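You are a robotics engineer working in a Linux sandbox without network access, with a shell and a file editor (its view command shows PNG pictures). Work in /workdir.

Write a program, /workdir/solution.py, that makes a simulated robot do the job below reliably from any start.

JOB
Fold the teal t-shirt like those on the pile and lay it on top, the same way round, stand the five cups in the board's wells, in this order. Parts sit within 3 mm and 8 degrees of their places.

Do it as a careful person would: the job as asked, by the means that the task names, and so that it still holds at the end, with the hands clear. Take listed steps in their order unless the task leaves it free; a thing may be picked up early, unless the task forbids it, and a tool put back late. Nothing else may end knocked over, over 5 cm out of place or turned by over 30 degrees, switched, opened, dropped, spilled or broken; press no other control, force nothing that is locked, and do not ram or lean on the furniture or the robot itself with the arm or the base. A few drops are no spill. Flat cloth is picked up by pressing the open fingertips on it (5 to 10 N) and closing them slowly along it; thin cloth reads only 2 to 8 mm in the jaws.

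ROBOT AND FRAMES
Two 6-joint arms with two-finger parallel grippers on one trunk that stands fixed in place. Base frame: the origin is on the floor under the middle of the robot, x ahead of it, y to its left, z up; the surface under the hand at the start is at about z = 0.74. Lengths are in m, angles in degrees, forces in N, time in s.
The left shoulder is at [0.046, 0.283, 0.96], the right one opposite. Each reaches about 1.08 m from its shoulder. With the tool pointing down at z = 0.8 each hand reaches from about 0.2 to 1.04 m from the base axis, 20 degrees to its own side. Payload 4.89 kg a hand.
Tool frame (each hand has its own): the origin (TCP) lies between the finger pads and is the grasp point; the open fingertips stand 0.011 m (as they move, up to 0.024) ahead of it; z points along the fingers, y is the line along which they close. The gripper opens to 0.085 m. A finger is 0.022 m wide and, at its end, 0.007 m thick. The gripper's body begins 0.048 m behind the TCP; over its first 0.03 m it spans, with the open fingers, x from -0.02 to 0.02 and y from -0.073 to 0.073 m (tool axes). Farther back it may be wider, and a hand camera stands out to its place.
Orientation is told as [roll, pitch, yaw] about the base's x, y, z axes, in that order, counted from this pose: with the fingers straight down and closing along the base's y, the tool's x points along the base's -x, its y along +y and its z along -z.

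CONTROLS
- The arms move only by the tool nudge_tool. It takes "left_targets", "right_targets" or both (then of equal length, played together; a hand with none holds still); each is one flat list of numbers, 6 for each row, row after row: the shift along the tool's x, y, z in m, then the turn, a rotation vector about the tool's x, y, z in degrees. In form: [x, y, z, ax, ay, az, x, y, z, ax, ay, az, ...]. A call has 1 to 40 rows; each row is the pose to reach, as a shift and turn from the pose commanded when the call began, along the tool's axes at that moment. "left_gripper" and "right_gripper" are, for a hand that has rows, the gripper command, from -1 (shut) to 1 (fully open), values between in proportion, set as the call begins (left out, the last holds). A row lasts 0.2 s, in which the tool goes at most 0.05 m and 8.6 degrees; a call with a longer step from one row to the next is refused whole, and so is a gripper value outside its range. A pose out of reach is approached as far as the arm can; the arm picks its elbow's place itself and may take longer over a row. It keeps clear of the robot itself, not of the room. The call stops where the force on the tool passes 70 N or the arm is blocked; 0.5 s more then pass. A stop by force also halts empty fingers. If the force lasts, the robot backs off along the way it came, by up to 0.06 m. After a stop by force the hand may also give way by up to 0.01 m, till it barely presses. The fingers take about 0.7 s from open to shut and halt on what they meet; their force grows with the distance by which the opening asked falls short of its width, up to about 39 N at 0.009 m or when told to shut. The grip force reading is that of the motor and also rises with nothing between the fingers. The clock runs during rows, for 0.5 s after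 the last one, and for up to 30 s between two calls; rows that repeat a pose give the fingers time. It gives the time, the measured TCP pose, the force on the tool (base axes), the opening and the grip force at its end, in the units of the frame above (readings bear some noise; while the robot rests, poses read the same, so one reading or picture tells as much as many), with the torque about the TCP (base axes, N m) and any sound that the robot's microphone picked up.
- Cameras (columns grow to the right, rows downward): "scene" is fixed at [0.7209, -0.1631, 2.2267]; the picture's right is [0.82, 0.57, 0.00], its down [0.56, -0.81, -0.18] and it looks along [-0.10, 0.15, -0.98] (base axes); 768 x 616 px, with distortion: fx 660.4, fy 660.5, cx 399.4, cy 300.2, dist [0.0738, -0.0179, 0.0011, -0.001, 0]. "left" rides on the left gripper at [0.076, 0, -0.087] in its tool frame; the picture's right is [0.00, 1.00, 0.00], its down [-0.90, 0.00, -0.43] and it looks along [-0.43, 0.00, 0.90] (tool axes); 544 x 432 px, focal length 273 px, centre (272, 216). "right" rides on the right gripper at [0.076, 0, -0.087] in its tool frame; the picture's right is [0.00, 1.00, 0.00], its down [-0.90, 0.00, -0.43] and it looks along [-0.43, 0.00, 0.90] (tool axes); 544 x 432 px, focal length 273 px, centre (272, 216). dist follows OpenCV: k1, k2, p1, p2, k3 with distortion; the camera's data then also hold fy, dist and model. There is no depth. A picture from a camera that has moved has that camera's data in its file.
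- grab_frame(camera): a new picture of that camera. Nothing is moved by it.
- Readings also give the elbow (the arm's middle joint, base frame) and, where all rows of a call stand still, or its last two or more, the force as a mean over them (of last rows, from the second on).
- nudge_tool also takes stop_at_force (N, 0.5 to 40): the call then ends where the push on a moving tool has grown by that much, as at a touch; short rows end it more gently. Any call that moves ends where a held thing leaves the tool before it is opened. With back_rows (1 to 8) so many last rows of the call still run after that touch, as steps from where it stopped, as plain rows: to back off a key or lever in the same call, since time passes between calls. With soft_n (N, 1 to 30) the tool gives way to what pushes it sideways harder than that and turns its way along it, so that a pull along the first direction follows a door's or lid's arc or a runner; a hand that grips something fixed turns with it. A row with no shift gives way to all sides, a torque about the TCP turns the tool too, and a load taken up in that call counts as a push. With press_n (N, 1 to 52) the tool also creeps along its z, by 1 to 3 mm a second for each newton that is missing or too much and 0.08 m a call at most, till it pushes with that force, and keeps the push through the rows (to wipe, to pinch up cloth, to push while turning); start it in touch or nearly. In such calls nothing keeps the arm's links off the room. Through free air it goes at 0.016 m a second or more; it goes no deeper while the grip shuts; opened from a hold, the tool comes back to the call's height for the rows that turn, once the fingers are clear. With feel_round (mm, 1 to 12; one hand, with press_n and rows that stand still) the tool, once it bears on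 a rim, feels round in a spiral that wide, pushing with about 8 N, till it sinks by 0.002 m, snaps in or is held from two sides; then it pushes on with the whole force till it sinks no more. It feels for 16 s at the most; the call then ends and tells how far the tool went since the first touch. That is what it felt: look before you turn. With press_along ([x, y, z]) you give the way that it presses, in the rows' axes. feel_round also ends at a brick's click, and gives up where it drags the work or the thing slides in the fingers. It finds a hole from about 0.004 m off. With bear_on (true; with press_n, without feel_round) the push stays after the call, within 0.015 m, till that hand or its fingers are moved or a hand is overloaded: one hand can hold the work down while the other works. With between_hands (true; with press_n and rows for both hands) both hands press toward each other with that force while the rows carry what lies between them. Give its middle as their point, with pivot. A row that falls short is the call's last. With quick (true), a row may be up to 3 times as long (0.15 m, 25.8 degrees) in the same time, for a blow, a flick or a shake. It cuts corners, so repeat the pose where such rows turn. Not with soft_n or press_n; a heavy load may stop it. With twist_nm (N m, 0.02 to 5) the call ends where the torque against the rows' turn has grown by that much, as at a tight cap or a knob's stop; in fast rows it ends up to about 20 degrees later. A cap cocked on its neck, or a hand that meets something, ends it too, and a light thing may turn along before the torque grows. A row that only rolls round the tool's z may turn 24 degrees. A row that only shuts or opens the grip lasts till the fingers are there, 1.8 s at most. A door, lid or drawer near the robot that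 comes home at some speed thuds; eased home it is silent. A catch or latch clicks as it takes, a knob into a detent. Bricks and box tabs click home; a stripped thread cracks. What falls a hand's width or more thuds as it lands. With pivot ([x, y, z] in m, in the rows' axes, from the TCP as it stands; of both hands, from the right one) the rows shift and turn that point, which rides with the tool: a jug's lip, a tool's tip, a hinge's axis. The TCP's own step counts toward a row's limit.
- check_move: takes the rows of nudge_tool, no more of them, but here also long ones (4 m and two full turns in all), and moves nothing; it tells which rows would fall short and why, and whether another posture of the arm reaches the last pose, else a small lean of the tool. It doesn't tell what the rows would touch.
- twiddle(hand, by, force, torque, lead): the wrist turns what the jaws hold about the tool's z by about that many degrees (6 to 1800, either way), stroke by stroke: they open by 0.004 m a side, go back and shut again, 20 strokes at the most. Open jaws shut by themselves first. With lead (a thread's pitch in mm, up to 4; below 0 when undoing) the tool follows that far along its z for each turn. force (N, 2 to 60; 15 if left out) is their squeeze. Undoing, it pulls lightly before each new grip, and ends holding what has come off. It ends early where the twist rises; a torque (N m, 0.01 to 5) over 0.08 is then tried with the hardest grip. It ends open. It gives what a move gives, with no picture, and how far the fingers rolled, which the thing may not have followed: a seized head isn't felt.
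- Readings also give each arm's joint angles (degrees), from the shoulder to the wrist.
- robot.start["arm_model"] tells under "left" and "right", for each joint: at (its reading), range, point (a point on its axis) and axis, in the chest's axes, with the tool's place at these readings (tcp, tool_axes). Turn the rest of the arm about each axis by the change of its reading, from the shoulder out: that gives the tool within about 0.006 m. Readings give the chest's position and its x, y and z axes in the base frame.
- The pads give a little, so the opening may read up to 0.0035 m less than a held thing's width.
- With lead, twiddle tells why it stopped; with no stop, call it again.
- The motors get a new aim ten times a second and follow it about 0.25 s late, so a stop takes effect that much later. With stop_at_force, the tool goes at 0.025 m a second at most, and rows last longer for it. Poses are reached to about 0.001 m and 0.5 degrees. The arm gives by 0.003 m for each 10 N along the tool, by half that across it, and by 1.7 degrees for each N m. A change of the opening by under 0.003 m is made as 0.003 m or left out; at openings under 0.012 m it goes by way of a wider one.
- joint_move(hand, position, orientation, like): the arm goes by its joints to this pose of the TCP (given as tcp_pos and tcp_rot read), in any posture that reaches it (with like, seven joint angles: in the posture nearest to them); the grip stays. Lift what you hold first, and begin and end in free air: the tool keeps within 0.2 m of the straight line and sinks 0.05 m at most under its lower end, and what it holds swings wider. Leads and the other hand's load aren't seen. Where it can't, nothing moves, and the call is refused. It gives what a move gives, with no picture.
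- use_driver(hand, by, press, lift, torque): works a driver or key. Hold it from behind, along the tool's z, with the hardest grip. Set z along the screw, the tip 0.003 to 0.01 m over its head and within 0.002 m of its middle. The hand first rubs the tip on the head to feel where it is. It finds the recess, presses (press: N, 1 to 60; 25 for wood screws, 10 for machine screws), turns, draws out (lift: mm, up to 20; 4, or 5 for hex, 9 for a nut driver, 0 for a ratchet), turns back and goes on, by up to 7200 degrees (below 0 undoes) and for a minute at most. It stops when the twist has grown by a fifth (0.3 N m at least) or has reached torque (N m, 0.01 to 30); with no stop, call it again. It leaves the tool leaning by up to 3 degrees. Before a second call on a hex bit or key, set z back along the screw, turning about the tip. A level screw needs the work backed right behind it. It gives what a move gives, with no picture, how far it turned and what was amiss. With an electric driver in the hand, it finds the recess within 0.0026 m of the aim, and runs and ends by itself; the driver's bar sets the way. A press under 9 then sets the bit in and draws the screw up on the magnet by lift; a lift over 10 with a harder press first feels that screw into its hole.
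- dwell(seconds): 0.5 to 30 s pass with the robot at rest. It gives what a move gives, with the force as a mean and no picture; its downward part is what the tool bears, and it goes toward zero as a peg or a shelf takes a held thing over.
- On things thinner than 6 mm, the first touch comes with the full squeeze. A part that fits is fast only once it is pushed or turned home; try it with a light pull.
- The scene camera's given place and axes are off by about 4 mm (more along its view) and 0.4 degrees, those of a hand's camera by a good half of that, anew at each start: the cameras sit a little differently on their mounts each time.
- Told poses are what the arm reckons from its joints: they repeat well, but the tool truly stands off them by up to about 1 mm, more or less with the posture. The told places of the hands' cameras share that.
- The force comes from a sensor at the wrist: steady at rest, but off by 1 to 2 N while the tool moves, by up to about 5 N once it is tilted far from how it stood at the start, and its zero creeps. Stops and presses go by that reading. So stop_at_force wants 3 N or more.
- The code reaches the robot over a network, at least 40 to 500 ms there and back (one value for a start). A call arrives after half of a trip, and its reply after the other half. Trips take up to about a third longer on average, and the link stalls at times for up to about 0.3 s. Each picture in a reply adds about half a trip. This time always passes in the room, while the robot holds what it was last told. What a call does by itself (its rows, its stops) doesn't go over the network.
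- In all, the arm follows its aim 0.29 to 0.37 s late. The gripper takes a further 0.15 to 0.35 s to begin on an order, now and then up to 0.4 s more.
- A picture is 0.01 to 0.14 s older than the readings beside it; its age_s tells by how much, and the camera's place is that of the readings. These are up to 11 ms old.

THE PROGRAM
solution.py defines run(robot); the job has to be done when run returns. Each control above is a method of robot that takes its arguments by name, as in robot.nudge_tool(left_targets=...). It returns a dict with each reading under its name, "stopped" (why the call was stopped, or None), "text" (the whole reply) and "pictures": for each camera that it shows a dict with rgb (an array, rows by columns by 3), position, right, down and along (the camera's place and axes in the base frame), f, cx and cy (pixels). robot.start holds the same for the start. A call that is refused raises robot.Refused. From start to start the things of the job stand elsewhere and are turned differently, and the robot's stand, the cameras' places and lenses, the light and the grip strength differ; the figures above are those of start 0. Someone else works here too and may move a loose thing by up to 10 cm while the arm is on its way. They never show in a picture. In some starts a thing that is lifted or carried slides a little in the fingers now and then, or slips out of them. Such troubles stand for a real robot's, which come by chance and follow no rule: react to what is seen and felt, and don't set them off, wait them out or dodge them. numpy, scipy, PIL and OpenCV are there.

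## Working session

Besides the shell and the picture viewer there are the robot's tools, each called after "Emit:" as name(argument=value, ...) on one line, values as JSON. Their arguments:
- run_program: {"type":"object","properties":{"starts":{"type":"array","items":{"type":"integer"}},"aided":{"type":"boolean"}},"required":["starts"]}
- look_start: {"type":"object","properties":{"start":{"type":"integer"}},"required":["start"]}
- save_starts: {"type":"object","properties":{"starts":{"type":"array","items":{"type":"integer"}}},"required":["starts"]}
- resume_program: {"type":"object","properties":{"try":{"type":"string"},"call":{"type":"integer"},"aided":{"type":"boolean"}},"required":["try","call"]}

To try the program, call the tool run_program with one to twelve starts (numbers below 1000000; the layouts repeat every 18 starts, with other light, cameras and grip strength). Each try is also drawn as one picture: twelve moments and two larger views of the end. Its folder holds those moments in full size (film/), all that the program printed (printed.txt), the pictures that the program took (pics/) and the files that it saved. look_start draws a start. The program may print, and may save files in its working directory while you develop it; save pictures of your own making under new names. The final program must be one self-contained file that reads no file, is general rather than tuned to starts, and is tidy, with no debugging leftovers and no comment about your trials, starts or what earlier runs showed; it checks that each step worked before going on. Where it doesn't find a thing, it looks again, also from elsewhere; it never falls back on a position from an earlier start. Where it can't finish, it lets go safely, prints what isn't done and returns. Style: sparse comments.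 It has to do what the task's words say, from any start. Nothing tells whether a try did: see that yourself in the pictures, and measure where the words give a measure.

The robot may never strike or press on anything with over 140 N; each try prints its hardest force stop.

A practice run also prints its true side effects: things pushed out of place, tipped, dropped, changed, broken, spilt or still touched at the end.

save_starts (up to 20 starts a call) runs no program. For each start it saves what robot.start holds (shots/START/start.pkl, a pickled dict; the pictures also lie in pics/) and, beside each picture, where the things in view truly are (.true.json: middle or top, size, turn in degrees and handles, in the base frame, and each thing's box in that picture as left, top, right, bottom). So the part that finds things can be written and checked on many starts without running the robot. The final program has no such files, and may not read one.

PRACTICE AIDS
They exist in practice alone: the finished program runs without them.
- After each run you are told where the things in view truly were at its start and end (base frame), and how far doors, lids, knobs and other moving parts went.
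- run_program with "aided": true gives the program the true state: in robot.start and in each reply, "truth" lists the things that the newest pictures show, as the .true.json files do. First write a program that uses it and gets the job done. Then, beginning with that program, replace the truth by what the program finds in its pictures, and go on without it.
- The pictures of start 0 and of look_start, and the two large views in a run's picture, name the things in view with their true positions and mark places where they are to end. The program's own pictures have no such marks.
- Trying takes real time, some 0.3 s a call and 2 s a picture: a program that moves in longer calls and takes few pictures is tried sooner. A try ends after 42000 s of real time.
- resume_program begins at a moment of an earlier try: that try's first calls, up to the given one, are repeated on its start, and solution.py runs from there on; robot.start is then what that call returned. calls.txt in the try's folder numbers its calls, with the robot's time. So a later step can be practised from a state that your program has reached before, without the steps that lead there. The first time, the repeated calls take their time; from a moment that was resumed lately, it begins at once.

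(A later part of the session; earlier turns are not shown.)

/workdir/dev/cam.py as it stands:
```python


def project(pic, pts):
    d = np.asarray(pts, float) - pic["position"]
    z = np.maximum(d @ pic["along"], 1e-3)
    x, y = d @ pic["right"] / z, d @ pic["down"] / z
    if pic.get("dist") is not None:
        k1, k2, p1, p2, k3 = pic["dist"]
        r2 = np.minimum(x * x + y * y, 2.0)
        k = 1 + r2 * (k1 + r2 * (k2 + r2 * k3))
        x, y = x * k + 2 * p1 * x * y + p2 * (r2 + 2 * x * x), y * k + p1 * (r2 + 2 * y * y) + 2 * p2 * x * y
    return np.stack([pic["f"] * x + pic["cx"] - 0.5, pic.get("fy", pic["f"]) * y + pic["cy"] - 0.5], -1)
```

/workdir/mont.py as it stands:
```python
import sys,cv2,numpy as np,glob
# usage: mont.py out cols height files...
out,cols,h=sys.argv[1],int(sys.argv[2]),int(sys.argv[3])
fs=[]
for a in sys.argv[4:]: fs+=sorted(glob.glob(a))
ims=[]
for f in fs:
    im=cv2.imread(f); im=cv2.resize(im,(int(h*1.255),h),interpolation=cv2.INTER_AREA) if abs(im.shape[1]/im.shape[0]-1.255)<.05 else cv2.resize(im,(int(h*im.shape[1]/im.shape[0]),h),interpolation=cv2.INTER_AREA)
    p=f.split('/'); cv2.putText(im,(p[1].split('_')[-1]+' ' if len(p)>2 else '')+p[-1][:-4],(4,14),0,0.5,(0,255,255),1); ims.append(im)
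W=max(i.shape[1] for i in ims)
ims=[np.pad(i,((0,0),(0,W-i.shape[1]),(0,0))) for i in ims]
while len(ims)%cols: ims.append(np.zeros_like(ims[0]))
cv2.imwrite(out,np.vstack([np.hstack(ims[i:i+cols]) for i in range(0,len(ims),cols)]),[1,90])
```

```bash
cd /workdir && cat src/f_cloth.py; cat dev/note.py dev/t_full.py dev/var.py mks.sh
```

```text
# The shirt

SIDE_LINE, SIDE_TAPER = 0.08, 0.0
SLEEVE_INSET, SLEEVE_RUN, SLEEVE_SLANT, SLEEVE_WIPE = 0.024, 0.1, 20, 0.045
SIDE_OPEN, END_OPEN, EDGE_OPEN = 0.028, 0.028, 0.038
END_GRIP, END_HEIGHT, END_WIPE = 0.02, 0.015, 0.04
SHOULDER_U, SIDE_WIPE = 0.08, 0.04
PUSH_LEAN, STROKE, HEM_LIMIT, NECK_LIMIT = 10, 0.065, 0.88, 0.53
HALF_LONGER, CARRY_GRIP, END_V = 0.042, 0.045, 0.06
HEM_GRIPS = [(0.405, 20, 0), (0.405, 26, 10), (0.405, 32, 10), (0.395, 36, 15), (0.38, 40, 20), (0.36, 44, 25)]
TORSO, RIGHT_HALF = [0, 1, 2, 6, 7, 8, 12, 13, 14], [0, 1, 7, 8, 12, 13, 14]
LIFT = [(0.024, 0.05, 16), (0.064, 0.13, 16), (0.124, 0.21, 25), (0.144, 0.295, 35)]
LAY = [(0.12, 0.26, 55), (0.19, 0.245, 70), (0.19, 0.2, 70), (0.17, 0.16, 66), (0.12, 0.11, 57), (0.06, 0.055, 50),
       (0.03, 0.03, 45), (0.012, 0.016, 45)]


def crosswise(side, yaw, pitch, lean):
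    """A hand that closes along the yaw, points inward by lean and ahead by pitch."""
    return spin(z=yaw) @ spin(y=-pitch) @ tool(-90 * SIDES[side], lean)


def arc(start, end, height, turned, count=10):
    """The poses that carry a fingertip over an arch; start is (tip, tool axes)."""
    tip, R = start
    return [at_tip(tip + (end - tip) * (1 - np.cos(np.pi * t)) / 2 + height * np.sin(np.pi * t) * UP,
                   blend(start, (tip, turned), t)[1]) for t in np.linspace(0, 1, count + 1)[1:]]


def side_line(u):
    return SIDE_LINE + SIDE_TAPER * u


def carrying(frame, z, steps):
    """Both hands' poses on the fold's edge, for steps of (distance along the frame, height, pitch)."""
    paths = {side: [] for side in SIDES}
    for (u, up, pitch), (side, m) in itertools.product(steps, SIDES.items()):
        R = crosswise(side, frame[2], pitch, 30)
        paths[side].append((place(frame, (u, m * (CARRY_GRIP + 0.004)), z + up) - TIP * R[:, 2], R))
    return paths


def laying(pile):
    return carrying((*place(pile, (-PILE_HALF[0], 0))[:2], pile[2]), PILE_TOP, LAY)


def swung(pile, way, turn):
    """The pile after it has gone so far to its left along a bend."""
    return np.array([*(place(pile, (0, 0)) + way * heading(pile[2] + 90 + turn / 2))[:2], pile[2] + turn])


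def pushing(pile, way, turn, lean):
    """The right hand's poses and opening that swing the pile with both fingertips on its side."""
    side = "right" if way > 0 else "left"
    stations = [(0, 0.02)] + [(t, 0) for t in np.linspace(0, 1, 9)] + [(1, 0.02)]
    for pitch, width in ((0, 0.06), (6, 0.06), (12, 0.055), (16, 0.045), (20, 0.038), (23, 0.033)):
        poses = []
        for t, gap in stations:
            there = swung(pile, t * way, t * turn)
            R = crosswise(side, there[2] + 3 * SIDES[side], pitch, lean)
            uv = 0.003 + 0.0005 * pitch + 0.008 * np.radians(turn) / way, SIDES[side] * (PILE_HALF[1] + 0.011 + gap)
            poses.append(at_tip(place(there, uv, TABLE + 0.002 + (width / 2 + 0.007) * abs(R[2, 1])), R))
        if reaches("right", poses):
            return poses, width
    return None


def plan_push(pile):
    """The shortest swing (way, turn) that brings the pile's far end within both hands' reach."""
    for way, bend in itertools.product(np.arange(0, 0.28, 0.01), (0, 60, 110, 160, 210, -60)):
        if all(reaches(side, path) for side, path in laying(swung(pile, way, bend * way)).items()):
            if not way:
                return 0, 0
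            way, turn = way + 0.01, bend * (way + 0.01)
            if pushing(pile, way, turn, 0) and pushing(swung(pile, way, turn), -way, -turn, PUSH_LEAN):
                return way, turn
    raise Trouble("the pile is out of reach")


def plan_return(pile, home):
    def miss(swing):
        there = swung(pile, *swing)
        return np.hypot(apart(there, home), wrap(there[2] - home[2]) / 600)
    return min(((way, bend * way) for way in np.arange(-0.3, 0.1, 0.004) for bend in range(-210, 211, 30)), key=miss)


class Shirt:
    def __init__(self, rig, scene, cups):
        self.rig, self.scene, self.cups = rig, scene, cups
        self.frame, self.view = scene.shirt, None

    def look(self, u, distance, z):
        """The points that the shirt covers, seen from above the given place on its axis."""
        spot, pile = place(self.frame, (u, 0)), self.scene.pile
        self.view = self.rig.look_at("left", spot, distance, self.frame[2])
        self.view.hide("teal", [place(pile, box(*np.add(PILE_HALF, 0.004)), h) for h in (TABLE, PILE_TOP)])
        self.scene.cloth = cloth_points(self.view, spot, z)
        return self.scene.cloth

    def make_room(self, paths, width):
        poses = [pose for path in paths.values() for pose in path]
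        self.cups.clear_away(lambda cup, margin: room(poses, width, cup) < 0.004 + margin)

    def holds(self, sides):
        return all(self.rig.width(side) > 0.001 for side in sides)

    def press(self, grips, width):
        """Set the open fingertips on the cloth at each (tip, tool axes); gives the options that keep the push."""
        rig = self.rig
        poses = {side: at_tip(*grip) for side, grip in grips.items()}
        self.make_room({side: [pose] for side, pose in poses.items()}, width)
        if rig.travel(PARKED | {side: moved(pose, 0.075 * UP) for side, pose in poses.items()}, width):
            return None
        changes = [change(self.view, rig.look(side), "teal", tip) for side, (tip, _) in grips.items()]
        zero = np.array([rig.force(side)[2] for side in grips])
        if max(changes) > 0.25 or rig.go({side: moved(pose, 0.009 * UP) for side, pose in poses.items()}):
            note("change", np.round(changes, 2), rig.last["stopped"])
            return None
        push = dict(press_n=7.5 + zero.mean(), press_along=unit(sum(-R[2] for _, R in grips.values())).tolist())
        rig.go(poses, **push)
        for _ in range(3):
            if min([rig.force(side)[2] for side in grips] - zero) > 5:
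                break
            rig.shift(grips, np.zeros(3), hold=2, **push)
        return push

    def pinch(self, grips, width):
        push = self.press(grips, width)
        if push:
            self.rig.shift(grips, np.zeros(3), grip=0, **push)
            if self.holds(grips):
                return True
            note("MISSED", [self.rig.width(side) for side in grips], [round(float(self.rig.force(side)[2]), 1) for side in grips])
            self.rig.shift(grips, 0.003 * UP, grip=width + 0.01, hold=1)
        return False

    def release(self, wipes, width):
        """Open the fingers a little and draw each hand off the cloth."""
        self.rig.grip(wipes, width)
        self.rig.go({side: moved(self.rig.aim[side], wipe) for side, wipe in wipes.items()}, step=0.012)

    def swing(self, m, uv, run, yaws, lean, slant=0):
        """The grip, the arch's end, its height and the turned tool that fold a point inward."""
        ahead = spin(z=self.frame[2] + m * slant)
        tip = place(self.frame, (uv[0], m * uv[1]), TABLE + 0.002)
        turned = ahead @ tool(m * yaws[1], lean)
        return (tip, ahead @ tool(m * yaws[0], lean)), tip + ahead @ (0, -m * run, 0.012), 0.35 * run + 0.003, turned

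    def sleeve_swing(self, m, points):
        uv = local(self.frame, points) * (1, m)
        out = heading(90 + SLEEVE_SLANT)[:2]
        tip = max(uv[uv[:, 0] < 0.3], key=lambda p: p @ out)
        if tip[1] < 0.215 or tip[0] > 0.15:
            return {}
        grip = tip - SLEEVE_INSET * heading(105)[:2]
        return {list(SIDES)[m < 0]: self.swing(m, grip, SLEEVE_RUN, (0, 0), 0, SLEEVE_SLANT)}

    def side_swings(self, m, points):
        """What each hand has to fold in on one side: the hem for the near arm, the shoulder for the other."""
        hem_hand, shoulder_hand = list(SIDES)[::m]
        uv = local(self.frame, points) * (1, m)

        def edge(u, sign=1):
            return np.max(sign * uv[np.abs(uv[:, 0] - u) < 0.01, 1], initial=0)

        def wide(u):
            return edge(u) > side_line(u) + 0.04 and edge(u) + edge(u, -1) > 0.21

        def over(u, v, *tilt):
            return self.swing(m, (u, v - 0.017), 2 * (v - side_line(u)) - 0.066, *tilt)

        swings = {}
        if wide(SHOULDER_U):
            swings[shoulder_hand] = over(SHOULDER_U, edge(SHOULDER_U), (10, -10), 35)
        if wide(0.38):
            for u, lean, yaw in HEM_GRIPS:
                swings[hem_hand] = over(u, edge(0.38), (0, -yaw), lean)
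                grip, end, _, turned = swings[hem_hand]
                if reaches(hem_hand, [moved(at_tip(*grip), 0.075 * UP), at_tip(end - (0, SIDE_WIPE * m, 0), turned)]):
                    break
        return swings

    def tow(self):
        """How far to draw the shirt to the left, to leave room for the fingers and for the pile."""
        scene = self.scene
        pushed = swung(scene.pile, *plan_push(scene.pile))
        far = min(0.45, HEM_LIMIT + 0.02 - self.frame[0])
        for tow in np.arange(0, 0.12, 0.005):
            hem = place(self.frame, [(u, tow - 0.1665) for u in (0.3, 0.36, 0.42)])
            package = place(self.frame, [(far - u, tow - 0.095) for u in (0, 0.04, 0.08, 0.12)])
            sleeve = place(self.frame, SHIRT[5:8] + (0, tow + 0.012))
            roomy = outside(scene.pile, PILE_HALF, hem).min() > 0.025 and outside(pushed, PILE_HALF, package).min() > 0.025
            if roomy or scene.board is not None and outside(scene.board, BOARD_HALF, sleeve).min() < 0.015:
                break
        return tow

    def locate(self, sides):
        points = self.look(0.22, 0.58, TABLE + 0.004)
        frame, score = fit_outline([self.view], "teal", SHIRT, self.frame, TABLE + 0.002, sides)
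        note("f", top_z())
        if score > 0.5:
            self.frame = frame
        return points

    def draw_near(self):
        """Slide a shirt that lies far out toward the robot, to bring its hem within easy reach."""
        way = np.clip(self.frame[0] - NECK_LIMIT, 0, 0.05) * heading(self.frame[2])
        if np.linalg.norm(way) > 0.02:
            self.locate(TORSO)
            push = self.press({side: (place(self.frame, (0.05, 0.1 * m), TABLE + 0.002), crosswise(side, self.frame[2], 0, 0))
                               for side, m in SIDES.items()}, 0.02)
            if push and not self.rig.shift(SIDES, -way, step=0.008, hold=1, **push):
                self.frame = self.frame - way

    def turn_over(self, swings, wipe, tow=0.0):
        rig, left = self.rig, heading(self.frame[2] + 90)
        if self.pinch({side: swing[0] for side, swing in swings.items()}, SIDE_OPEN):
            if tow > 0.005:
                rig.shift(swings, 0.006 * UP + tow * left, step=0.012)
            rig.follow({side: [moved(pose, tow * left) for pose in arc(*swing)] for side, swing in swings.items()})
            if not self.holds(swings) or rig.last["stopped"]: note("LOST", [rig.width(side) for side in swings], rig.last["stopped"])
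            self.frame = self.frame + tow * left
            self.release({side: wipe * heading(bearing(end - tip)) for side, ((tip, _), end, *_) in swings.items()}, 0.02)

    def fold_sides(self):
        self.draw_near()
        points = self.locate(TORSO)
        for plan, m, wipe, sides in ((self.sleeve_swing, 1, SLEEVE_WIPE, TORSO), (self.sleeve_swing, -1, SLEEVE_WIPE, TORSO),
                                     (self.side_swings, 1, SIDE_WIPE, RIGHT_HALF), (self.side_swings, -1, SIDE_WIPE, [0, 1, 7, 13, 14])):
            for attempt in itertools.count():
                swings = plan(m, points)
                if not swings:
                    break
                if attempt == 3:
                    raise Trouble("the shirt's sides are not folded in")
                self.turn_over(swings, wipe, self.tow() if m > 0 and len(swings) == 2 else 0)
                points = self.locate(sides)
        return points

    def fold_in_half(self, points):
        rig = self.rig
        for _ in range(4):
            self.frame, length, width = squared(points, self.frame)
            note("strip", np.round(self.frame, 3), round(length, 3), round(width, 3), top_z())
            if length < 0.3:
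                return
            ahead = heading(self.frame[2])
            tow = max(0, place(self.frame, (length, 0))[0] - HEM_LIMIT) * ahead
            grips = {side: (place(self.frame, (END_GRIP, END_V * m), TABLE + 0.004), crosswise(side, self.frame[2], 0, 20))
                     for side, m in SIDES.items()}
            if self.pinch(grips, END_OPEN):
                rig.shift(grips, 0.012 * UP - tow, step=0.025)
                run = (length + HALF_LONGER - 2 * END_GRIP - END_OPEN / 2) * ahead + END_HEIGHT * UP
                rig.follow({side: arc((tip - tow, R), tip - tow + run, 0.13, R, 14) for side, (tip, R) in grips.items()})
                note("halved", [rig.width(side) for side in grips], rig.last["stopped"])
                self.frame = self.frame - tow
                self.release({side: END_WIPE * ahead for side in grips}, 0.022)
            points = self.look(0.26, 0.5, TABLE + 0.008)
        raise Trouble("the shirt is not folded in half")

    def lay_on_pile(self):
        rig, scene = self.rig, self.scene
        lay = laying(scene.pile)
        self.make_room(lay, 0.022)
        for _ in range(3):
            self.frame, length, width = squared(self.look(0.05, 0.4, TABLE + 0.012), self.frame)
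            note("package", np.round(self.frame, 3), round(length, 3), round(width, 3))
            if length > 0.29 or width > 0.24:
                raise Trouble("the folded shirt has come apart")
            grips = {side: (place(self.frame, (EDGE_OPEN / 2 - 0.005, m * CARRY_GRIP), TABLE + 0.011),
                            crosswise(side, self.frame[2], 16, 30)) for side, m in SIDES.items()}
            if self.pinch(grips, EDGE_OPEN):
                break
        else:
            raise Trouble("the folded shirt could not be picked up")
        stopped = (rig.follow(carrying(self.frame, TABLE + 0.002, LIFT))
                   or rig.follow({side: path[:3] for side, path in lay.items()})
                   or rig.follow({side: path[3:] for side, path in lay.items()}, step=0.03))
        held = self.holds(SIDES)
        note("laid", [rig.width(side) for side in SIDES], stopped)
        self.release({side: 0.015 * UP - 0.035 * heading(scene.pile[2]) for side in SIDES}, 0.022)
        if stopped or not held:
            raise Trouble("the shirt was lost on its way to the pile")

    def push_pile(self, way, turn, lean):
        """Push the pile one short stroke along a swing."""
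        rig, pile = self.rig, self.scene.pile
        share = 1 / np.ceil(abs(way) / STROKE)
        plan = pushing(pile, share * way, share * turn, lean)
        if plan is None:
            raise Trouble("the pile cannot be pushed")
        poses, width = plan
        sweep = [swung(pile, t * way, t * turn) for t in np.linspace(0, 1, 9)]
        self.cups.clear_away(lambda cup, margin: min(outside(there, PILE_HALF, cup) for there in sweep) < 0.035 + margin
                             or room(poses, width, cup) < 0.004 + margin)
        rig.travel(PARKED | {"right": raised("right", poses[0], poses[0][0][2] + 0.08)}, width)
        if not rig.follow({"right": [moved(poses[0], 0.03 * UP), poses[0]]}, step=0.005, stop_at_force=6):
            rig.follow({"right": poses[1:]}, step=0.005, stop_at_force=25)
        self.scene.pile = swung(pile, share * way, share * turn)
        note("push", round(way, 3), round(turn), width, rig.last["stopped"], np.round(self.scene.pile, 3))

    def fetch_pile(self):
        for _ in range(8):
            way, turn = plan_push(self.scene.pile)
            if not way:
                return
            self.push_pile(way, turn, 0)
            self.scene.find_pile()
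            note("pile", np.round(self.scene.pile, 3))
        raise Trouble("the pile is out of reach")

    def return_pile(self, home):
        for _ in range(7):
            way, turn = plan_return(self.scene.pile, home)
            if abs(way) < 0.018:
                break
            self.push_pile(way, turn, PUSH_LEAN)
            self.scene.find_pile(PILE_TOP + 0.015)
            note("pile", np.round(self.scene.pile, 3))
        if apart(self.scene.pile, home) > 0.045:
            raise Trouble("the pile is not back in its place")

    def fold(self):
        self.fold_in_half(self.fold_sides())
        self.scene.find_pile()
        home = self.scene.pile
        try:
            self.fetch_pile()
            self.lay_on_pile()
            self.scene.cloth = np.zeros((0, 3))
        finally:
            self.return_pile(home)


import os, time, re
T0 = time.time()
START = int(re.findall(r"start(\d+)", os.getcwd())[-1]) if "start" in os.getcwd() else -1
RIG = []; QUIET = {'f', 'push', 'pile', 'halved'}
def note(*a):
    if str(a[0]) in QUIET: return
    print(f"[{RIG[0].last['time_s'] if RIG else 0:.0f}s {time.time()-T0:.0f}w]", *[str(x)[:110] for x in a], flush=True)
def truth_of(reply, name):
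    return [t for t in reply.get("truth", []) if t["name"] == name]
TRUTH = []
def top_z():
    return TRUTH[-1] if TRUTH else None
def spy(robot):
    grab = robot.grab_frame
    class R:
        def __getattr__(s, k): return getattr(robot, k)
        def grab_frame(s, **k):
            r = grab(**k)
            TRUTH.extend(t.get("top_z") for t in truth_of(r, "teal t-shirt"))
            return r
    return R()
VARIANTS = {}
STOP_AFTER = "all"
def run(robot):
    robot = spy(robot)
    rig = Rig(robot); RIG.append(rig)
    scene = Scene(rig)
    scene.survey()
    globals().update(VARIANTS.get(START, {}))
    if START in VARIANTS: note(VARIANTS.get(START))
    cups = Cups(rig, scene)
    shirt = Shirt(rig, scene, cups)
    try:
        if STOP_AFTER == "sides":
            shirt.fold_sides(); return
        if STOP_AFTER == "half":
            shirt.fold_in_half(shirt.fold_sides()); return
        shirt.fold()
    except Trouble as t:
        note("TROUBLE", t)
        cups.put_down(); rig.grip(SIDES, CUP_OPEN)
    if STOP_AFTER == "all":
        try:
            cups.fill_wells()
        except Trouble as t:
            note("TROUBLE", t)
    rig.look_at("right", scene.pile, 0.36, scene.pile[2])
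    p = scene.pile
    rig.travel({"right": (place(p, (0, -0.24), 0.85), tool(p[2] + 90, 35))})
    robot.grab_frame(camera="right"); print(top_z())
STOP_AFTER = "cloth"
for s in (162, 165): VARIANTS[s] = dict(SLEEVE_SLANT=5, SLEEVE_RUN=.11)
for s in (166, 167): VARIANTS[s] = dict(SLEEVE_SLANT=5, SLEEVE_RUN=.125)
for s in (173, 175): VARIANTS[s] = dict(SLEEVE_SLANT=12, SLEEVE_RUN=.12)
for s in (178, 180): VARIANTS[s] = dict(SLEEVE_SLANT=-3, SLEEVE_RUN=.11)
#!/bin/bash
cd /workdir; cat src/[a-f]_*.py "$@" > solution.py; python3 -m py_compile solution.py && echo built
```

```bash
cd /workdir && cat src/e_cups.py; cat rep2.py; cat top.py | head -40
```

```text
# Cups. Each is (x, y, heading, whether it lies).

CUP_OPEN, CUP_SQUEEZE = 0.048, 0.02
GRIP_HEIGHT, LOW, HOVER, SUNK, BESIDE = 0.0045, 0.032, 0.085, 0.0035, 0.068
WELL_TRIES = 0.0013 * np.array([(0, 0), (1, 0), (-1, 0), (0, 1), (0, -1), (2, 0), (-2, 0)])


def cup_pose(spot, yaw, z=TABLE, lean=0.0):
    """The pose of a hand on the plinth of a cup that stands at this spot and height."""
    return at_tip(np.array([*spot[:2], z + GRIP_HEIGHT]), tool(yaw, lean))


def well_lean(well):
    return next((lean for lean in (0, 12) if reaches("left", [cup_pose(well, well[2], TABLE + HOVER, lean)])), 24)


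class Cups:
    def __init__(self, rig, scene):
        self.rig, self.scene = rig, scene
        self.grasps, self.failed, self.missing = {}, [], 5

    def grip_yaw(self, side, cup, lean=0.0):
        """The room that the best way to take a plinth leaves, and that way."""
        ways, others = [(-1, 0)], self.scene.obstacles(cup)
        for yaw in wrap(cup[2] + np.arange(0, 360, 180 if cup[3] else 90)):
            poses = [cup_pose(cup, yaw, TABLE + up, lean) for up in (0, LOW, HOVER)]
            if abs(yaw) <= 135 and reaches(side, poses):
                failed = sum(apart(cup, spot) < 0.02 and abs(wrap(yaw - way)) < 30 for spot, way in self.failed)
                ways.append((min(0.012, room(poses, CUP_OPEN, others)) - 2e-5 * abs(yaw) - 0.005 * failed, yaw))
        return max(ways)

    def holds(self, side):
        return self.rig.width(side) > CUP_SQUEEZE + 0.0015

    def check_hold(self, side):
        if abs(self.rig.width(side) - self.grasps[side]) > 0.0006:
            raise Trouble("a cup slipped in the fingers")

    def lower(self, side, pose, step=0.0012):
        """Sink toward the pose until something is met; tells whether it was."""
        before = self.rig.force(side)[2]
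        stopped = self.rig.go({side: pose}, step=step, stop_at_force=4)
        return bool(stopped) or self.rig.force(side)[2] - before > 3.5

    def let_go(self, side):
        self.grasps.pop(side, None)
        self.rig.grip([side], max(CUP_OPEN, self.rig.width(side) + 0.018))
        self.rig.shift([side], HOVER * UP)

    def take(self, side, pose):
        rig = self.rig
        rig.go({side: moved(pose, 0.064 * UP)}, hold=1)
        if self.lower(side, pose, 0.005):
            raise Trouble("the fingers met something on the way to a cup")
        rig.grip([side], CUP_SQUEEZE)
        self.grasps[side] = rig.width(side)
        if not self.holds(side) or rig.shift([side], LOW * UP, step=0.016):
            raise Trouble("the fingers did not keep a cup")

    def pick(self, side, cup, lean=0.0):
        """Aim at a cup from just above it and lift it; gives it as it was found."""
        rig, scene = self.rig, self.scene
        yaw = self.grip_yaw(side, cup, lean)[1]
        self.failed.append((cup, yaw))
        for _ in range(4):
            if rig.travel(PARKED | {side: cup_pose(cup, yaw, TABLE + HOVER, lean)}, CUP_OPEN):
                break
            seen = find_cups(rig.look(side), lambda spot: apart(spot, cup) < 0.035 + 0.05 * cup[3], 0.35)
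            found = min((other for other, _ in seen), key=lambda other: apart(other, cup), default=None)
            if found is None or found[3] != cup[3] or apart(found, cup) > 0.025:
                note("unseen", np.round(cup, 3), None if found is None else np.round(found, 3))
                break
            scene.forget(cup)
            turn = wrap(found[2] - yaw, 180 if cup[3] else 90)
            if apart(found, cup) < 0.006 and abs(turn) < 15:
                self.take(side, cup_pose(found, yaw + turn, TABLE, lean))
                self.failed.pop()
                return found
            cup, yaw = found, self.grip_yaw(side, found, lean)[1]
            scene.cups.append(cup)
        raise Trouble("a cup is no longer where it was")

    def carry(self, side, goal):
        """Take the held cup to a pose, low over the table where a way is clear."""
        rig, others = self.rig, self.scene.obstacles()
        start = rig.aim[side]
        wanted = min(0.012, room([start, goal], 0.03, others) - 0.001)
        detours = [moved(blend(start, goal, t), off * heading(bearing(goal[0] - start[0]) + 90))
                   for off in (0.05, -0.05, 0.1, -0.1, 0.16, -0.16) for t in (0.5, 0.85, 0.15, 1, 0)]
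        for way in [[start, goal]] + [[start, via, goal] for via in detours if self.scene.on_table(via[0])]:
            poses = [blend(a, b, t) for a, b in zip(way, way[1:]) for t in np.linspace(0, 1, 30)]
            if room(poses, 0.03, others) > wanted and reaches(side, poses[::5]):
                stopped = rig.follow({side: way[1:]}, step=0.025, hold=1)
                break
        else:
            note("high carry")
            stopped = rig.travel({side: goal}, gently=True)
        if stopped:
            raise Trouble("a cup was lost on its way")

    def set_down(self, side, spot, turn=0.0):
        """Put the held cup on the table, however far it hangs out of the fingers."""
        R = spin(z=turn) @ self.rig.aim[side][1]
        low, near, down = (at_tip(np.array([*spot[:2], TABLE + GRIP_HEIGHT + up]), R) for up in (LOW, 0.012, -0.004))
        self.carry(side, low)
        if not self.lower(side, near, 0.003):
            self.lower(side, down)
        self.let_go(side)

    def move(self, side, cup, spot):
        cup = self.pick(side, cup)
        self.set_down(side, spot)
        self.scene.cups.append(np.array([*spot, *cup[2:]]))
        return self.scene.cups[-1]

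    def stand_up(self, side, cup):
        """Bring a fallen cup to the middle, take it aslant and turn it upright."""
        rig, scene = self.rig, self.scene

        def roomy(spot):
            poses = [cup_pose(spot, yaw, TABLE, 45) for yaw in (90, -90)]
            return reaches(side, poses) and room(poses, CUP_OPEN, scene.obstacles(cup)) > 0.015

        spot = scene.free_spot(scene.middle, cup, roomy)
        cup = self.pick(side, cup)
        yaw = tilt_and_yaw(rig.aim[side][1])[2]
        across = np.copysign(90, yaw)
        self.set_down(side, spot, across - yaw)
        axis = heading(cup[2] + across - yaw)
        lean = -45 * np.sign(axis @ heading(across))
        tip = np.array([*spot, TABLE + 0.003])
        self.take(side, at_tip(tip + 0.0023 * axis, tool(across, lean)))
        rig.go({side: at_tip(tip + LOW * UP, tool(across, -lean))})
        self.set_down(side, spot)
        scene.cups.append(np.array([*spot, across, 0]))

    def beside_board(self, pose):
        board = self.scene.board
        if board is None or outside(board, BOARD_HALF, pose[0]) > 0.03:
            return pose
        across = np.copysign(BESIDE, local(board, self.scene.middle)[1]) - local(board, pose[0])[1]
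        return moved(pose, across * heading(board[2] + 90))

    def put_down(self):
        """Free the hands of any cup."""
        rig = self.rig
        for side in list(self.grasps):
            if self.holds(side):
                clear = raised(side, rig.aim[side], TABLE + TIP + GRIP_HEIGHT + LOW + 0.005)
                rig.follow({side: [clear, self.beside_board(clear)]}, step=0.015)
                with contextlib.suppress(Trouble):
                    spot = self.scene.free_spot(rig.aim[side][0], None, lambda s: reaches(side, [cup_pose(s, 0, CRUISE)]))
                    self.set_down(side, spot)
            if side in self.grasps:
                self.let_go(side)

    def recover(self):
        self.put_down()
        self.scene.find_cups(self.missing)
        note("cups", np.round(self.scene.cups, 2).tolist())

    def clear_away(self, in_the_way):
        """Move aside the cups that would be hit."""
        def free(spot):
            there = [part - cup[:2] + spot for part in footprint(cup)]
            return not any(in_the_way(part, 0.02) for part in there) and reaches("right", [cup_pose(spot, 0, CRUISE)])

        for _ in range(12):
            blocking = [cup for cup in self.scene.cups if any(in_the_way(part, 0.0) for part in footprint(cup))]
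            if not blocking:
                return
            cup = max(blocking, key=lambda c: self.grip_yaw("right", c))
            try:
                self.move("right", cup, self.scene.free_spot(cup, cup, free))
            except Trouble as trouble:
                note(trouble, self.rig.width("right"), self.rig.last["stopped"])
                self.recover()
        raise Trouble("a cup stays in the way")

    def seat(self, cup, empty):
        """Sight the farthest empty well, then fetch the cup and stand it there."""
        rig, scene, i = self.rig, self.scene, max(empty)
        well = well_at(scene.board, i)
        lean = well_lean(well)

        def over(z, off=(0, 0)):
            return cup_pose(place(well, off), well[2], z, lean)

        rig.travel(PARKED | {"left": over(TABLE + HOVER)}, CUP_OPEN)
        sighted = rig.look("left")
        board, score = fit_wells(sighted, scene.board, [j for j in empty if i - j < 3])
        if score < 0.2 or apart(well_at(board, i), well) > 0.008:
            raise Trouble("the board is no longer where it was")
        well[:2] = well_at(board, i)[:2]
        self.pick("left", cup, lean)
        self.carry("left", self.beside_board(over(TABLE + LOW)))
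        self.check_hold("left")
        rig.go({"left": over(TABLE + LOW, (0, 0.007))}, step=0.025, hold=1)
        self.check_hold("left")
        gone = change(sighted, rig.look("left", holding=True), "wood", place(well, (0, 0), WELL_FLOOR))
        # The cup may hang lower than it was gripped, so the rim's height is felt.
        if gone > 0.1 or not self.lower("left", over(WELL_RIM - SUNK, (0, 0.007))):
            note("gone", gone)
            raise Trouble("the board is no longer where it was")
        rim = WELL_RIM + rig.pose("left")[0][2] - over(WELL_RIM)[0][2]
        for off in WELL_TRIES:
            lifted = moved(rig.aim["left"], (over(rim + 0.003)[0][2] - rig.aim["left"][0][2]) * UP)
            rig.follow({"left": [lifted, over(rim + 0.003, off)]}, hold=2)
            self.check_hold("left")
            missed = self.lower("left", over(rim - SUNK, off))
            if missed: note("tap", i, missed, round(gone, 2), round(float(rig.force("left")[2]), 1), round(1000 * (rim - WELL_RIM), 1))
            if not missed:
                return self.let_go("left")
        raise Trouble("a cup would not sink into its well")

    def take_back(self, i):
        """Take a cup that sits badly off its well and stand it on the table."""
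        well = well_at(self.scene.board, i)
        pose = cup_pose(well, well[2], WELL_RIM - 0.003, well_lean(well))
        self.rig.travel(PARKED | {"left": moved(pose, HOVER * UP)}, OPEN)
        self.take("left", pose)
        self.recover()

    def fill_one(self, empty):
        scene = self.scene
        if not scene.cups:
            raise Trouble("no loose cup is in sight")
        rooms = {(side, k): self.grip_yaw(side, cup)[0] + 0.002 * cup[1] + (side == "left") * (0.004 - (cup[1] < -0.25))
                 for side in SIDES for k, cup in enumerate(scene.cups)}
        side, k = max(rooms, key=rooms.get)
        cup = scene.cups[k]
        if cup[3]:
            return self.stand_up(side, cup)
        if side == "right" or self.grip_yaw("left", cup, well_lean(well_at(scene.board, max(empty))))[0] < 0.002:
            cup = self.move(side, cup, scene.free_spot(scene.middle, cup, lambda spot: all(
                reaches(hand, [cup_pose(spot, 0, CRUISE)]) for hand in SIDES)))
        self.seat(cup, empty)

    def fill_wells(self):
        for _ in range(20):
            try:
                empty, amiss = self.scene.read_board()
                self.missing = len(empty)
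                if amiss:
                    note("amiss", amiss)
                    self.take_back(amiss[0])
                elif empty:
                    self.fill_one(empty)
                else:
                    return
            except Trouble as trouble:
                note(trouble, self.rig.width("left"), self.rig.width("right"), self.rig.last["stopped"])
                self.recover()
        raise Trouble("not every well holds a cup")
# usage: rep2.py out dirs... : top views of every high look of the left camera (after the first K)
import sys,glob,os,numpy as np,cv2
from top import load,topview
rows=[]; H=int(os.environ.get('H',330)); N=int(os.environ.get('N',4)); W=float(os.environ.get('W',.21))
for d in sys.argv[2:]:
    fs=sorted(glob.glob(d+'/pics/*_left.png')); P=[(f,load(f)) for f in fs]
    def aim(p):
        a=p['along']-0.257*p['down']; return p['position']+a*(0.75-p['position'][2])/a[2]
    big=[(f,p) for f,p in P if p['position'][2]>1.0 and int(f.split('/')[-1][:3])>11 and np.linalg.norm(aim(p)-p['position'])>.45][-N:]
    ims=[]
    for f,p in big:
        c=aim(p); im=topview(p,c[0]-.27,c[0]+.25,c[1]-W,c[1]+W,H/.52,z=.75); ims.append(cv2.resize(im,(im.shape[1],H)))
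    row=np.hstack(ims); cv2.putText(row,d.split('/')[-1],(30,14),0,.5,(255,0,0),1); rows.append(row)
Wd=max(r.shape[1] for r in rows)
cv2.imwrite(sys.argv[1],np.vstack([np.pad(r,((0,0),(0,Wd-r.shape[1]),(0,0))) for r in rows]),[1,88])
# usage: top.py out cols x0 x1 y0 y1 px_per_m files...   (top views; x up, y left; 5 cm ticks)
import sys,json,glob,numpy as np,cv2
exec(open('/workdir/dev/cam.py').read())
def load(f):
    p={k:(np.array(v) if isinstance(v,list) else v) for k,v in json.load(open(f[:-4]+'.json')).items()}
    p['rgb']=cv2.imread(f)[...,::-1].copy(); return p
def topview(p,x0,x1,y0,y1,s,z=0.745):
    xs=x1-(np.arange(int((x1-x0)*s))+.5)/s; ys=y1-(np.arange(int((y1-y0)*s))+.5)/s
    X,Y=np.meshgrid(xs,ys,indexing='ij'); uv=project(p,np.stack([X,Y,X*0+z],-1)).astype(np.float32)
    im=cv2.remap(p['rgb'][...,::-1].copy(),uv[...,0],uv[...,1],cv2.INTER_CUBIC)
    im=(255*(im/255.)**0.75).astype(np.uint8)
    for x in np.arange(np.ceil(x0*20)/20,x1,.05):
        for y in np.arange(np.ceil(y0*20)/20,y1,.05): cv2.circle(im,(int((y1-y)*s),int((x1-x)*s)),1,(0,0,255),-1)
        if round(x*20)%2==0: cv2.putText(im,f'{x:.1f}',(0,int((x1-x)*s)+4),0,.35,(0,0,255),1)
    for y in np.arange(np.ceil(y0*10)/10,y1,.1): cv2.putText(im,f'{y:.1f}',(int((y1-y)*s)-10,im.shape[0]-3),0,.35,(0,0,255),1)
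    return im
if __name__=='__main__':
    import os; Z=float(os.environ.get("Z",.745)); out,cols=sys.argv[1],int(sys.argv[2]); a=list(map(float,sys.argv[3:8])); ims=[]
    for g in sys.argv[8:]:
        for f in sorted(glob.glob(g)):
            im=topview(load(f),*a,z=Z); q=f.split('/'); cv2.putText(im,q[1].split('_')[-1]+' '+q[-1][:-4],(30,14),0,.5,(255,0,0),1); ims.append(im)
    while len(ims)%cols: ims.append(np.zeros_like(ims[0]))
    cv2.imwrite(out,np.vstack([np.hstack(ims[i:i+cols]) for i in range(0,len(ims),cols)]),[1,90])
```

```bash
cd /workdir && for s in 167 178; do echo == $s; cat runs/031_start$s/printed.txt; ls runs/031_start$s/pics | grep png | tr '\n' ' '; done; tail -50 runs/031_start167/calls.txt | cut -c1-150
```

```text
== 167
[8s 11w] {'SLEEVE_SLANT': 5, 'SLEEVE_RUN': 0.125}
[115s 1006w] strip [0.475 0.054 1.276] 0.434 0.187 0.774
[129s 1108w] MISSED [0.0, 0.0035] [8.7, 7.8]
[136s 1170w] strip [0.534 0.058 1.212] 0.358 0.188 0.773
[164s 1562w] strip [ 0.722  0.065 -2.461] 0.192 0.194 0.815
[170s 1567w] package [ 0.721  0.065 -3.811] 0.19 0.194
[196s 1890w] laid [0.0061, 0.0035] None
0.815
000_left.png 000_right.png 000_scene.png 002_left.png 003_right.png 005_left.png 006_right.png 009_left.png 010_right.png 013_left.png 016_left.png 029_left.png 033_right.png 046_left.png 050_right.png 051_left.png 064_left.png 068_left.png 069_right.png 082_left.png 086_left.png 087_right.png 096_left.png 100_left.png 101_right.png 113_left.png 115_right.png 118_left.png 121_left.png 122_right.png 139_right.png 142_right.png == 178
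[7s 13w] {'SLEEVE_SLANT': -3, 'SLEEVE_RUN': 0.11}
[112s 1035w] strip [0.531 0.014 2.781] 0.434 0.175 0.764
[128s 1181w] MISSED [0.0, 0.0019] [7.0, 7.0]
[133s 1221w] strip [0.593 0.018 1.985] 0.36 0.171 0.763
[158s 1595w] strip [7.40e-01 6.00e-03 8.24e+00] 0.191 0.169 0.793
[164s 1600w] package [7.3600e-01 4.0000e-03 1.1865e+01] 0.192 0.176
[187s 1901w] laid [0.0048, 0.0067] None
0.819
000_left.png 000_right.png 000_scene.png 002_left.png 003_right.png 005_left.png 006_right.png 009_left.png 010_right.png 013_left.png 016_left.png 028_left.png 032_right.png 043_left.png 047_right.png 048_left.png 063_left.png 066_left.png 067_right.png 080_left.png 084_left.png 085_right.png 095_left.png 099_left.png 100_right.png 113_left.png 115_right.png 118_left.png 121_left.png 122_right.png 138_right.png 141_right.png 67 121.3 s nudge_tool
68 121.7 s grab_frame
69 122.3 s grab_frame
70 123.9 s nudge_tool
71 125.1 s nudge_tool
72 126.8 s nudge_tool
73 129.4 s nudge_tool
74 131.5 s nudge_tool
75 133.2 s nudge_tool
76 135.6 s nudge_tool
77 136.0 s grab_frame
78 138.7 s nudge_tool
79 140.3 s nudge_tool
80 140.7 s grab_frame
81 141.3 s grab_frame
82 142.9 s nudge_tool
83 144.2 s nudge_tool
84 150.2 s nudge_tool
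85 152.4 s nudge_tool
86 156.2 s nudge_tool
87 158.1 s nudge_tool
88 160.0 s nudge_tool
89 161.6 s nudge_tool
90 164.4 s nudge_tool
91 164.8 s grab_frame
92 167.3 s nudge_tool
93 167.6 s grab_frame
94 170.5 s nudge_tool
95 170.9 s grab_frame
96 173.7 s nudge_tool
97 175.1 s nudge_tool
98 175.5 s grab_frame
99 176.1 s grab_frame
100 177.7 s nudge_tool
101 178.9 s nudge_tool
102 180.6 s nudge_tool
103 182.2 s nudge_tool
104 183.8 s nudge_tool
105 185.7 s nudge_tool
106 188.6 s nudge_tool
107 192.4 s nudge_tool
108 195.7 s nudge_tool
109 198.1 s nudge_tool
110 199.9 s nudge_tool
111 201.4 s nudge_tool
112 204.3 s nudge_tool
113 204.7 s grab_frame
114 207.3 s nudge_tool
115 208.7 s nudge_tool
116 209.1 s grab_frame
```

```bash
cd /workdir && python3 mont.py v/m167.jpg 4 330 runs/031_start167/pics/082_left.png runs/031_start167/pics/086_left.png runs/031_start167/pics/087_right.png runs/031_start167/pics/096_left.png runs/031_start178/pics/080_left.png runs/031_start178/pics/084_left.png runs/031_start178/pics/085_right.png runs/031_start178/pics/095_left.png
```

```text
(no output)
```

View /workdir/v/m167.jpg

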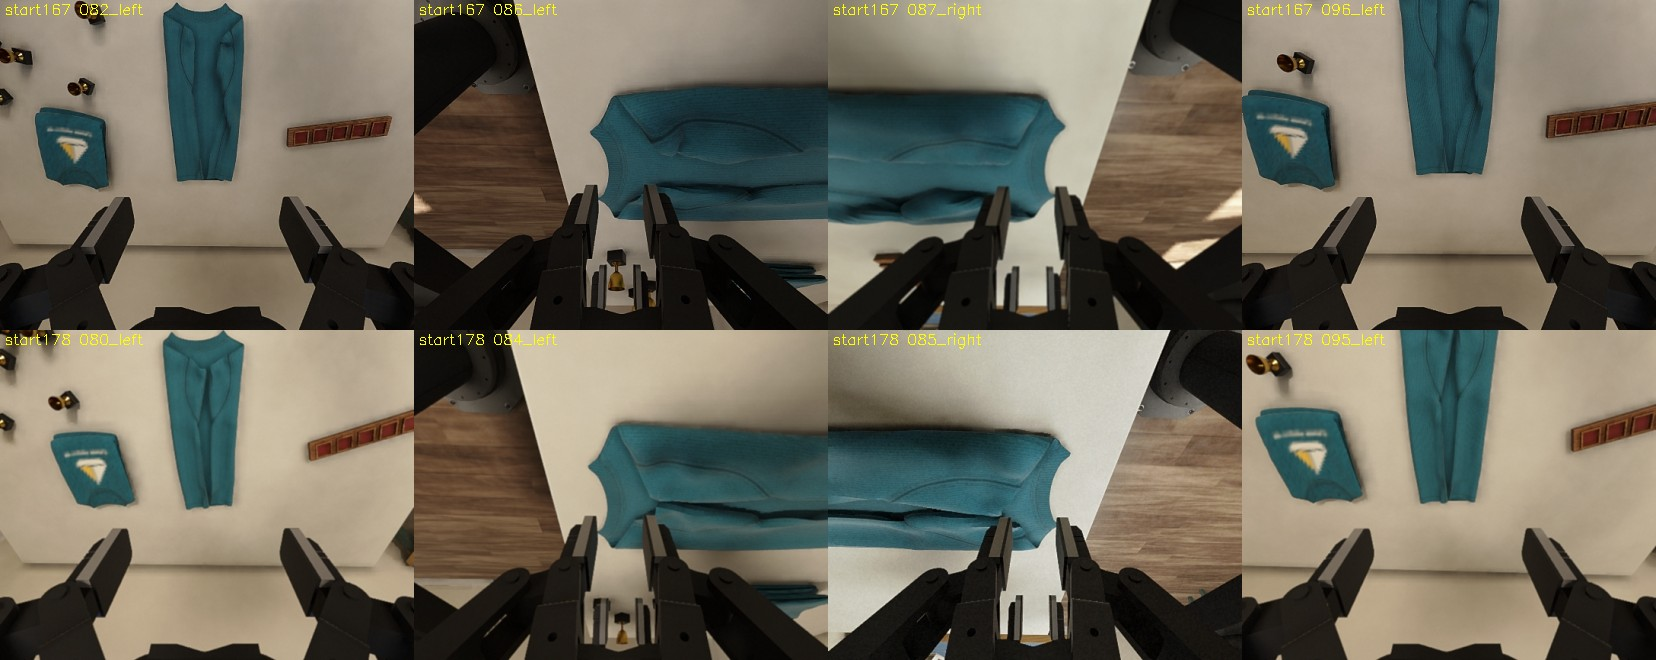

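```bash
cd /workdir && for d in runs/02[3-9]* runs/031*; do if grep -q strip $d/printed.txt 2>/dev/null; then echo "$d: $(grep -E 'MISSED|LOST|halved|TROUBLE' $d/printed.txt | cut -c1-70 | tr '\n' '|')"; fi; done; cat rep.py | head -30
```

```text
runs/023_start72: [113s 692w] halved [0.0049, 0.0053] None|
runs/023_start76: [130s 801w] halved [0.0027, 0.004] None|
runs/023_start80: [151s 966w] halved [0.0023, 0.0023] None|
runs/023_start81: [158s 1064w] halved [0.0024, 0.0036] None|[195s 1190w] TROUBLE the pile cannot be pushed|
runs/023_start83: [163s 936w] halved [0.0028, 0.0031] None|
runs/024_start103: [132s 1239w] halved [0.0024, 0.0032] None|[158s 1383w] TROUBLE a cup slipped out of the fingers|
runs/024_start104: [123s 1515w] halved [0.0027, 0.0023] None|
runs/024_start91: [145s 1715w] halved [0.0032, 0.0032] None|
runs/024_start93: [80s 688w] MISSED [0.0004, 0.0031] [7.3, 8.4]|[138s 1640w] halved [0.0027, 0.0031] None|
runs/024_start94: [100s 755w] halved [0.0028, 0.0031] None|
runs/024_start95: [72s 736w] LOST [0.0005, 0.0031] None|[95s 1160w] halved [0.0019, 0.0031] None|
runs/024_start97: [155s 1673w] halved [0.0023, 0.0032] None|
runs/024_start99: [132s 1670w] halved [0.0032, 0.0032] None|
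runs/027_start108: [108s 1217w] halved [0.0024, 0.0032] None|
runs/027_start110: [137s 1467w] halved [0.0024, 0.0024] None|
runs/027_start112: [124s 1273w] halved [0.0025, 0.0036] None|
runs/027_start114: [160s 1811w] halved [0.0028, 0.002] None|
runs/027_start116: [177s 1636w] halved [0.0024, 0.0036] None|
runs/027_start118: [142s 1403w] halved [0.0031, 0.0031] None|
runs/027_start120: [126s 1303w] halved [0.0019, 0.0029] None|
runs/027_start122: [160s 1667w] halved [0.0027, 0.0023] None|
runs/029_start144: [112s 1188w] halved [0.0032, 0.0037] None|
runs/029_start146: [165s 1466w] halved [0.0035, 0.0027] None|
runs/029_start148: [117s 1234w] halved [0.0044, 0.0028] None|
runs/029_start149: [108s 1103w] halved [0.0029, 0.0036] None|
runs/029_start151: [204s 1597w] halved [0.0028, 0.0037] None|
runs/029_start153: [166s 1345w] halved [0.0024, 0.0024] None|
runs/029_start155: [142s 1304w] halved [0.003, 0.003] None|
runs/029_start158: [125s 1174w] halved [0.0022, 0.0033] None|
runs/031_start162: 
runs/031_start165: 
runs/031_start166: 
runs/031_start167: [129s 1108w] MISSED [0.0, 0.0035] [8.7, 7.8]|
runs/031_start173: 
runs/031_start175: 
runs/031_start178: [128s 1181w] MISSED [0.0, 0.0019] [7.0, 7.0]|
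runs/031_start180: 
# usage: rep.py out dirs...  : per run, top views of shirt after each step + final top + side view
import sys,glob,json,re,os,numpy as np,cv2
from top import load,topview
rows=[]; H=int(os.environ.get('H',300)); N=int(os.environ.get('N',3))
for d in sys.argv[2:]:
    fs=sorted(glob.glob(d+'/pics/*_[lr]*.png')); P=[(f,load(f)) for f in fs]
    high=[(f,p) for f,p in P if p['position'][2]>1.0 and int(f.split('/')[-1][:3])>13]
    L=[x for x in high if 'left' in x[0]]; R=[x for x in high if 'right' in x[0]]
    def aim(p):
        a=p['along']-0.257*p['down']; return p['position']+a*(0.75-p['position'][2])/a[2]
    dist=lambda p:np.linalg.norm(aim(p)-p['position'])
    ims=[]
    big=[x for x in L if dist(x[1])>.53][-N:]
    for f,p in big:
        c=aim(p); ims.append(topview(p,c[0]-.27,c[0]+.25,c[1]-.17,c[1]+.17,H/.52,z=.75))
    while len(ims)<N: ims.append(ims[0]*0)
    f,p=L[-1]; c=aim(p); ims.append(topview(p,c[0]-.08,c[0]+.22,c[1]-.13,c[1]+.13,H/.3,z=.755))
    f,p=R[-1]; c=aim(p); ims.append(topview(p,c[0]-.16,c[0]+.16,c[1]-.15,c[1]+.15,H/.32,z=.795))
    im=cv2.imread(fs[-1])[::-1,::-1][60:250,120:424]; ims.append(cv2.resize((255*(im/255.)**.7).astype(np.uint8),None,fx=1.2,fy=2))
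    row=np.hstack([cv2.resize(i,(i.shape[1],H)) for i in ims]); cv2.putText(row,d.split('/')[-1],(30,28),0,.5,(255,0,0),1); rows.append(row)
W=max(r.shape[1] for r in rows)
cv2.imwrite(sys.argv[1],np.vstack([np.pad(r,((0,0),(0,W-r.shape[1]),(0,0))) for r in rows]),[1,88])
```

```bash
cd /workdir && ls runs/031_start162 runs/031_start162/film; for f in runs/031_start162/*.json runs/031_start162/*.txt; do echo "== $f"; head -c 600 $f; done; ls runs/031_start162/pics | tail -5; cat shots/0/pics/000_scene.true.json | head -c 1500; nproc; free -g
```

```text
runs/031_start162:
calls.txt
film
film.png
pics
printed.txt
solution.py

runs/031_start162/film:
00_0s.png
01_11s.png
02_28s.png
03_39s.png
04_56s.png
05_68s.png
06_89s.png
07_101s.png
08_125s.png
09_140s.png
10_167s.png
11_185s.png
== runs/031_start162/*.json
== runs/031_start162/calls.txt
1 1.4 s nudge_tool
2 1.5 s grab_frame
3 1.7 s grab_frame
4 3.1 s nudge_tool
5 3.2 s grab_frame
6 3.3 s grab_frame
7 4.9 s nudge_tool
8 5.0 s grab_frame
9 5.2 s grab_frame
10 9.3 s nudge_tool
11 9.4 s grab_frame
12 11.4 s nudge_tool
13 12.7 s nudge_tool
14 12.8 s grab_frame
15 14.1 s nudge_tool
16 15.0 s nudge_tool
17 16.6 s nudge_tool
18 19.4 s nudge_tool
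19 20.9 s nudge_tool
20 22.5 s nudge_tool
21 23.9 s nudge_tool
22 25.6 s nudge_tool
23 25.7 s grab_frame
24 28.2 s nudge_tool
25 29.6 s nudge_tool
26 29.7 s grab_frame
27 30.9 s nudge_tool
28 31.9 s nudge_tool
29 33.2 s nudge_tool
30 39.0 s n== runs/031_start162/printed.txt
[5s 9w] {'SLEEVE_SLANT': 5, 'SLEEVE_RUN': 0.11}
[99s 909w] strip [ 0.528  0.074 -1.511] 0.438 0.19 0.78
[125s 1228w] strip [ 0.689  0.068 -1.184] 0.224 0.198 0.779
[152s 1251w] package [ 0.688  0.069 -1.235] 0.224 0.196
[173s 1605w] laid [0.0069, 0.0073] None
0.82
124_right.png
140_right.json
140_right.png
143_right.json
143_right.png
{"time_s": 0.0, "things": [{"name": "teal t-shirt", "centre": [0.734, 0.05, 0.742], "corners": [[0.965, -0.117, 0.742], [0.966, 0.216, 0.742], [0.619, 0.302, 0.743], [0.619, -0.203, 0.743]], "top_z": 0.748, "own_corners": [[0.966, 0.216, 0.742], [0.965, -0.117, 0.742], [0.619, -0.203, 0.743], [0.619, 0.302, 0.743]], "lies_open": 1.0, "neck": [0.531, 0.05, 0.742], "box": [347, 225, 580, 468]}, {"name": "prize board", "centre": [0.689, 0.433, 0.75], "size": [0.054, 0.275, 0.02], "yaw": -73.0, "tilt": 0, "foot_top_z": [0.74, 0.76], "box": [468, 169, 589, 226]}, {"name": "prize cup", "centre": [0.635, -0.308, 0.771], "size": [0.03, 0.03, 0.062], "yaw": -105.0, "tilt": 0, "foot_top_z": [0.74, 0.802], "box": [314, 449, 334, 463]}, {"name": "prize cup", "centre": [0.553, -0.217, 0.771], "size": [0.03, 0.03, 0.062], "yaw": 48.0, "tilt": 0, "foot_top_z": [0.74, 0.802], "box": [308, 388, 326, 401]}, {"name": "prize cup", "centre": [0.674, -0.387, 0.771], "size": [0.03, 0.03, 0.062], "yaw": 13.0, "tilt": 0, "foot_top_z": [0.74, 0.802], "box": [306, 486, 326, 507]}, {"name": "prize cup", "centre": [0.52, -0.391, 0.771], "size": [0.03, 0.03, 0.062], "yaw": -89.0, "tilt": 0, "foot_top_z":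 [0.74, 0.802], "box": [245, 445, 268, 465]}, {"name": "prize cup", "centre": [0.644, -0.486, 0.771], "size": [0.03, 0.03, 0.062], "yaw": -74.0, "tilt": 0, "foot_top_z": [0.74, 0.802], "box": [266, 518, 288, 540]}, {"name": "folded teal t-shirt", "centre": [0.87, -0.241, 0.771], "size": [0.189, 0.229, 0.022
               total        used        free      shared  buff/cache   available
Mem:               3           0           3           0           0           3
Swap:              0           0           0head: cannot open 'runs/031_start162/*.json' for reading: No such file or directory
```

```bash
cd /workdir && cat off.py; cat ed.py; ls runs | tr '\n' ' '
```

```text
# offline helpers: replay the survey on saved pictures
import sys,time,glob,os
from top import load
from lay import layouts
for f in sorted(glob.glob('/workdir/src/[a-f]_*.py')): exec(open(f).read())
note=lambda *a:None
def hand_of(p):
    A=np.array([[0,1,0],[-.903,0,-.4297],[-.4297,0,.903]]).T
    R=np.array([p['right'],p['down'],p['along']]).T@A.T
    R=Rotation.from_matrix(R).as_matrix()
    return p['position']-R@[0.076,0,-0.0863],R
def view(f,shift=np.zeros(3),w=.085):
    p=load(f); return View(p,hand_of(p),shift,w)
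def pics(d,side): return sorted(glob.glob(f'{d}/pics/*_{side}.png'))
def mounts(d):
    return {s:mount_shift([view(f) for f in pics(d,s)[:2]],.0853)[0] for s in SIDES}
def survey_views(d):
    M=mounts(d)
    return [view(pics(d,s)[i],M[s]) for i in (2,3) for s in SIDES],M
L=layouts()
def edit(p,*pairs):
    s=open(p).read()
    for a,b in pairs:
        assert a in s,a
        s=s.replace(a,b,1)
    open(p,'w').write(s)
def between(p,a,b):
    s=open(p).read(); i=s.index(a); return s[i:s.index(b,i)]
003_start1 004_start1 004_start17 004_start5 005_start1 005_start5 006_start5 007_start5 008_start5 009_start5 010_start5 011_start5 012_start14 012_start7 012_start9 013_start18 013_start19 013_start20 013_start21 013_start22 013_start23 013_start24 013_start25 013_start26 014_start27 014_start28 014_start29 014_start30 014_start31 014_start32 014_start33 014_start34 014_start35 015_start5 016_start4 017_start11 017_start5 018_start11 018_start5 019_start36 019_start37 019_start38 019_start39 019_start40 019_start42 019_start43 019_start44 020_start50 020_start52 020_start57 020_start59 021_start54 021_start56 021_start58 021_start60 021_start61 021_start63 021_start67 021_start68 022_start75 022_start77 022_start84 022_start86 023_start72 023_start73 023_start76 023_start79 023_start80 023_start81 023_start83 023_start89 024_start103 024_start104 024_start91 024_start93 024_start94 024_start95 024_start97 024_start99 025_start37 025_start39 025_start40 025_start5 026_start103 026_start37 026_start39 026_start5 027_start108 027_start110 027_start112 027_start114 027_start116 027_start118 027_start120 027_start122 028_start108 028_start112 028_start131 028_start133 028_start135 028_start137 029_start144 029_start146 029_start148 029_start149 029_start151 029_start153 029_start155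 029_start158 030_start162 030_start165 030_start166 030_start167 030_start173 030_start175 030_start178 030_start180 031_start162 031_start165 031_start166 031_start167 031_start173 031_start175 031_start178 031_start180 
```

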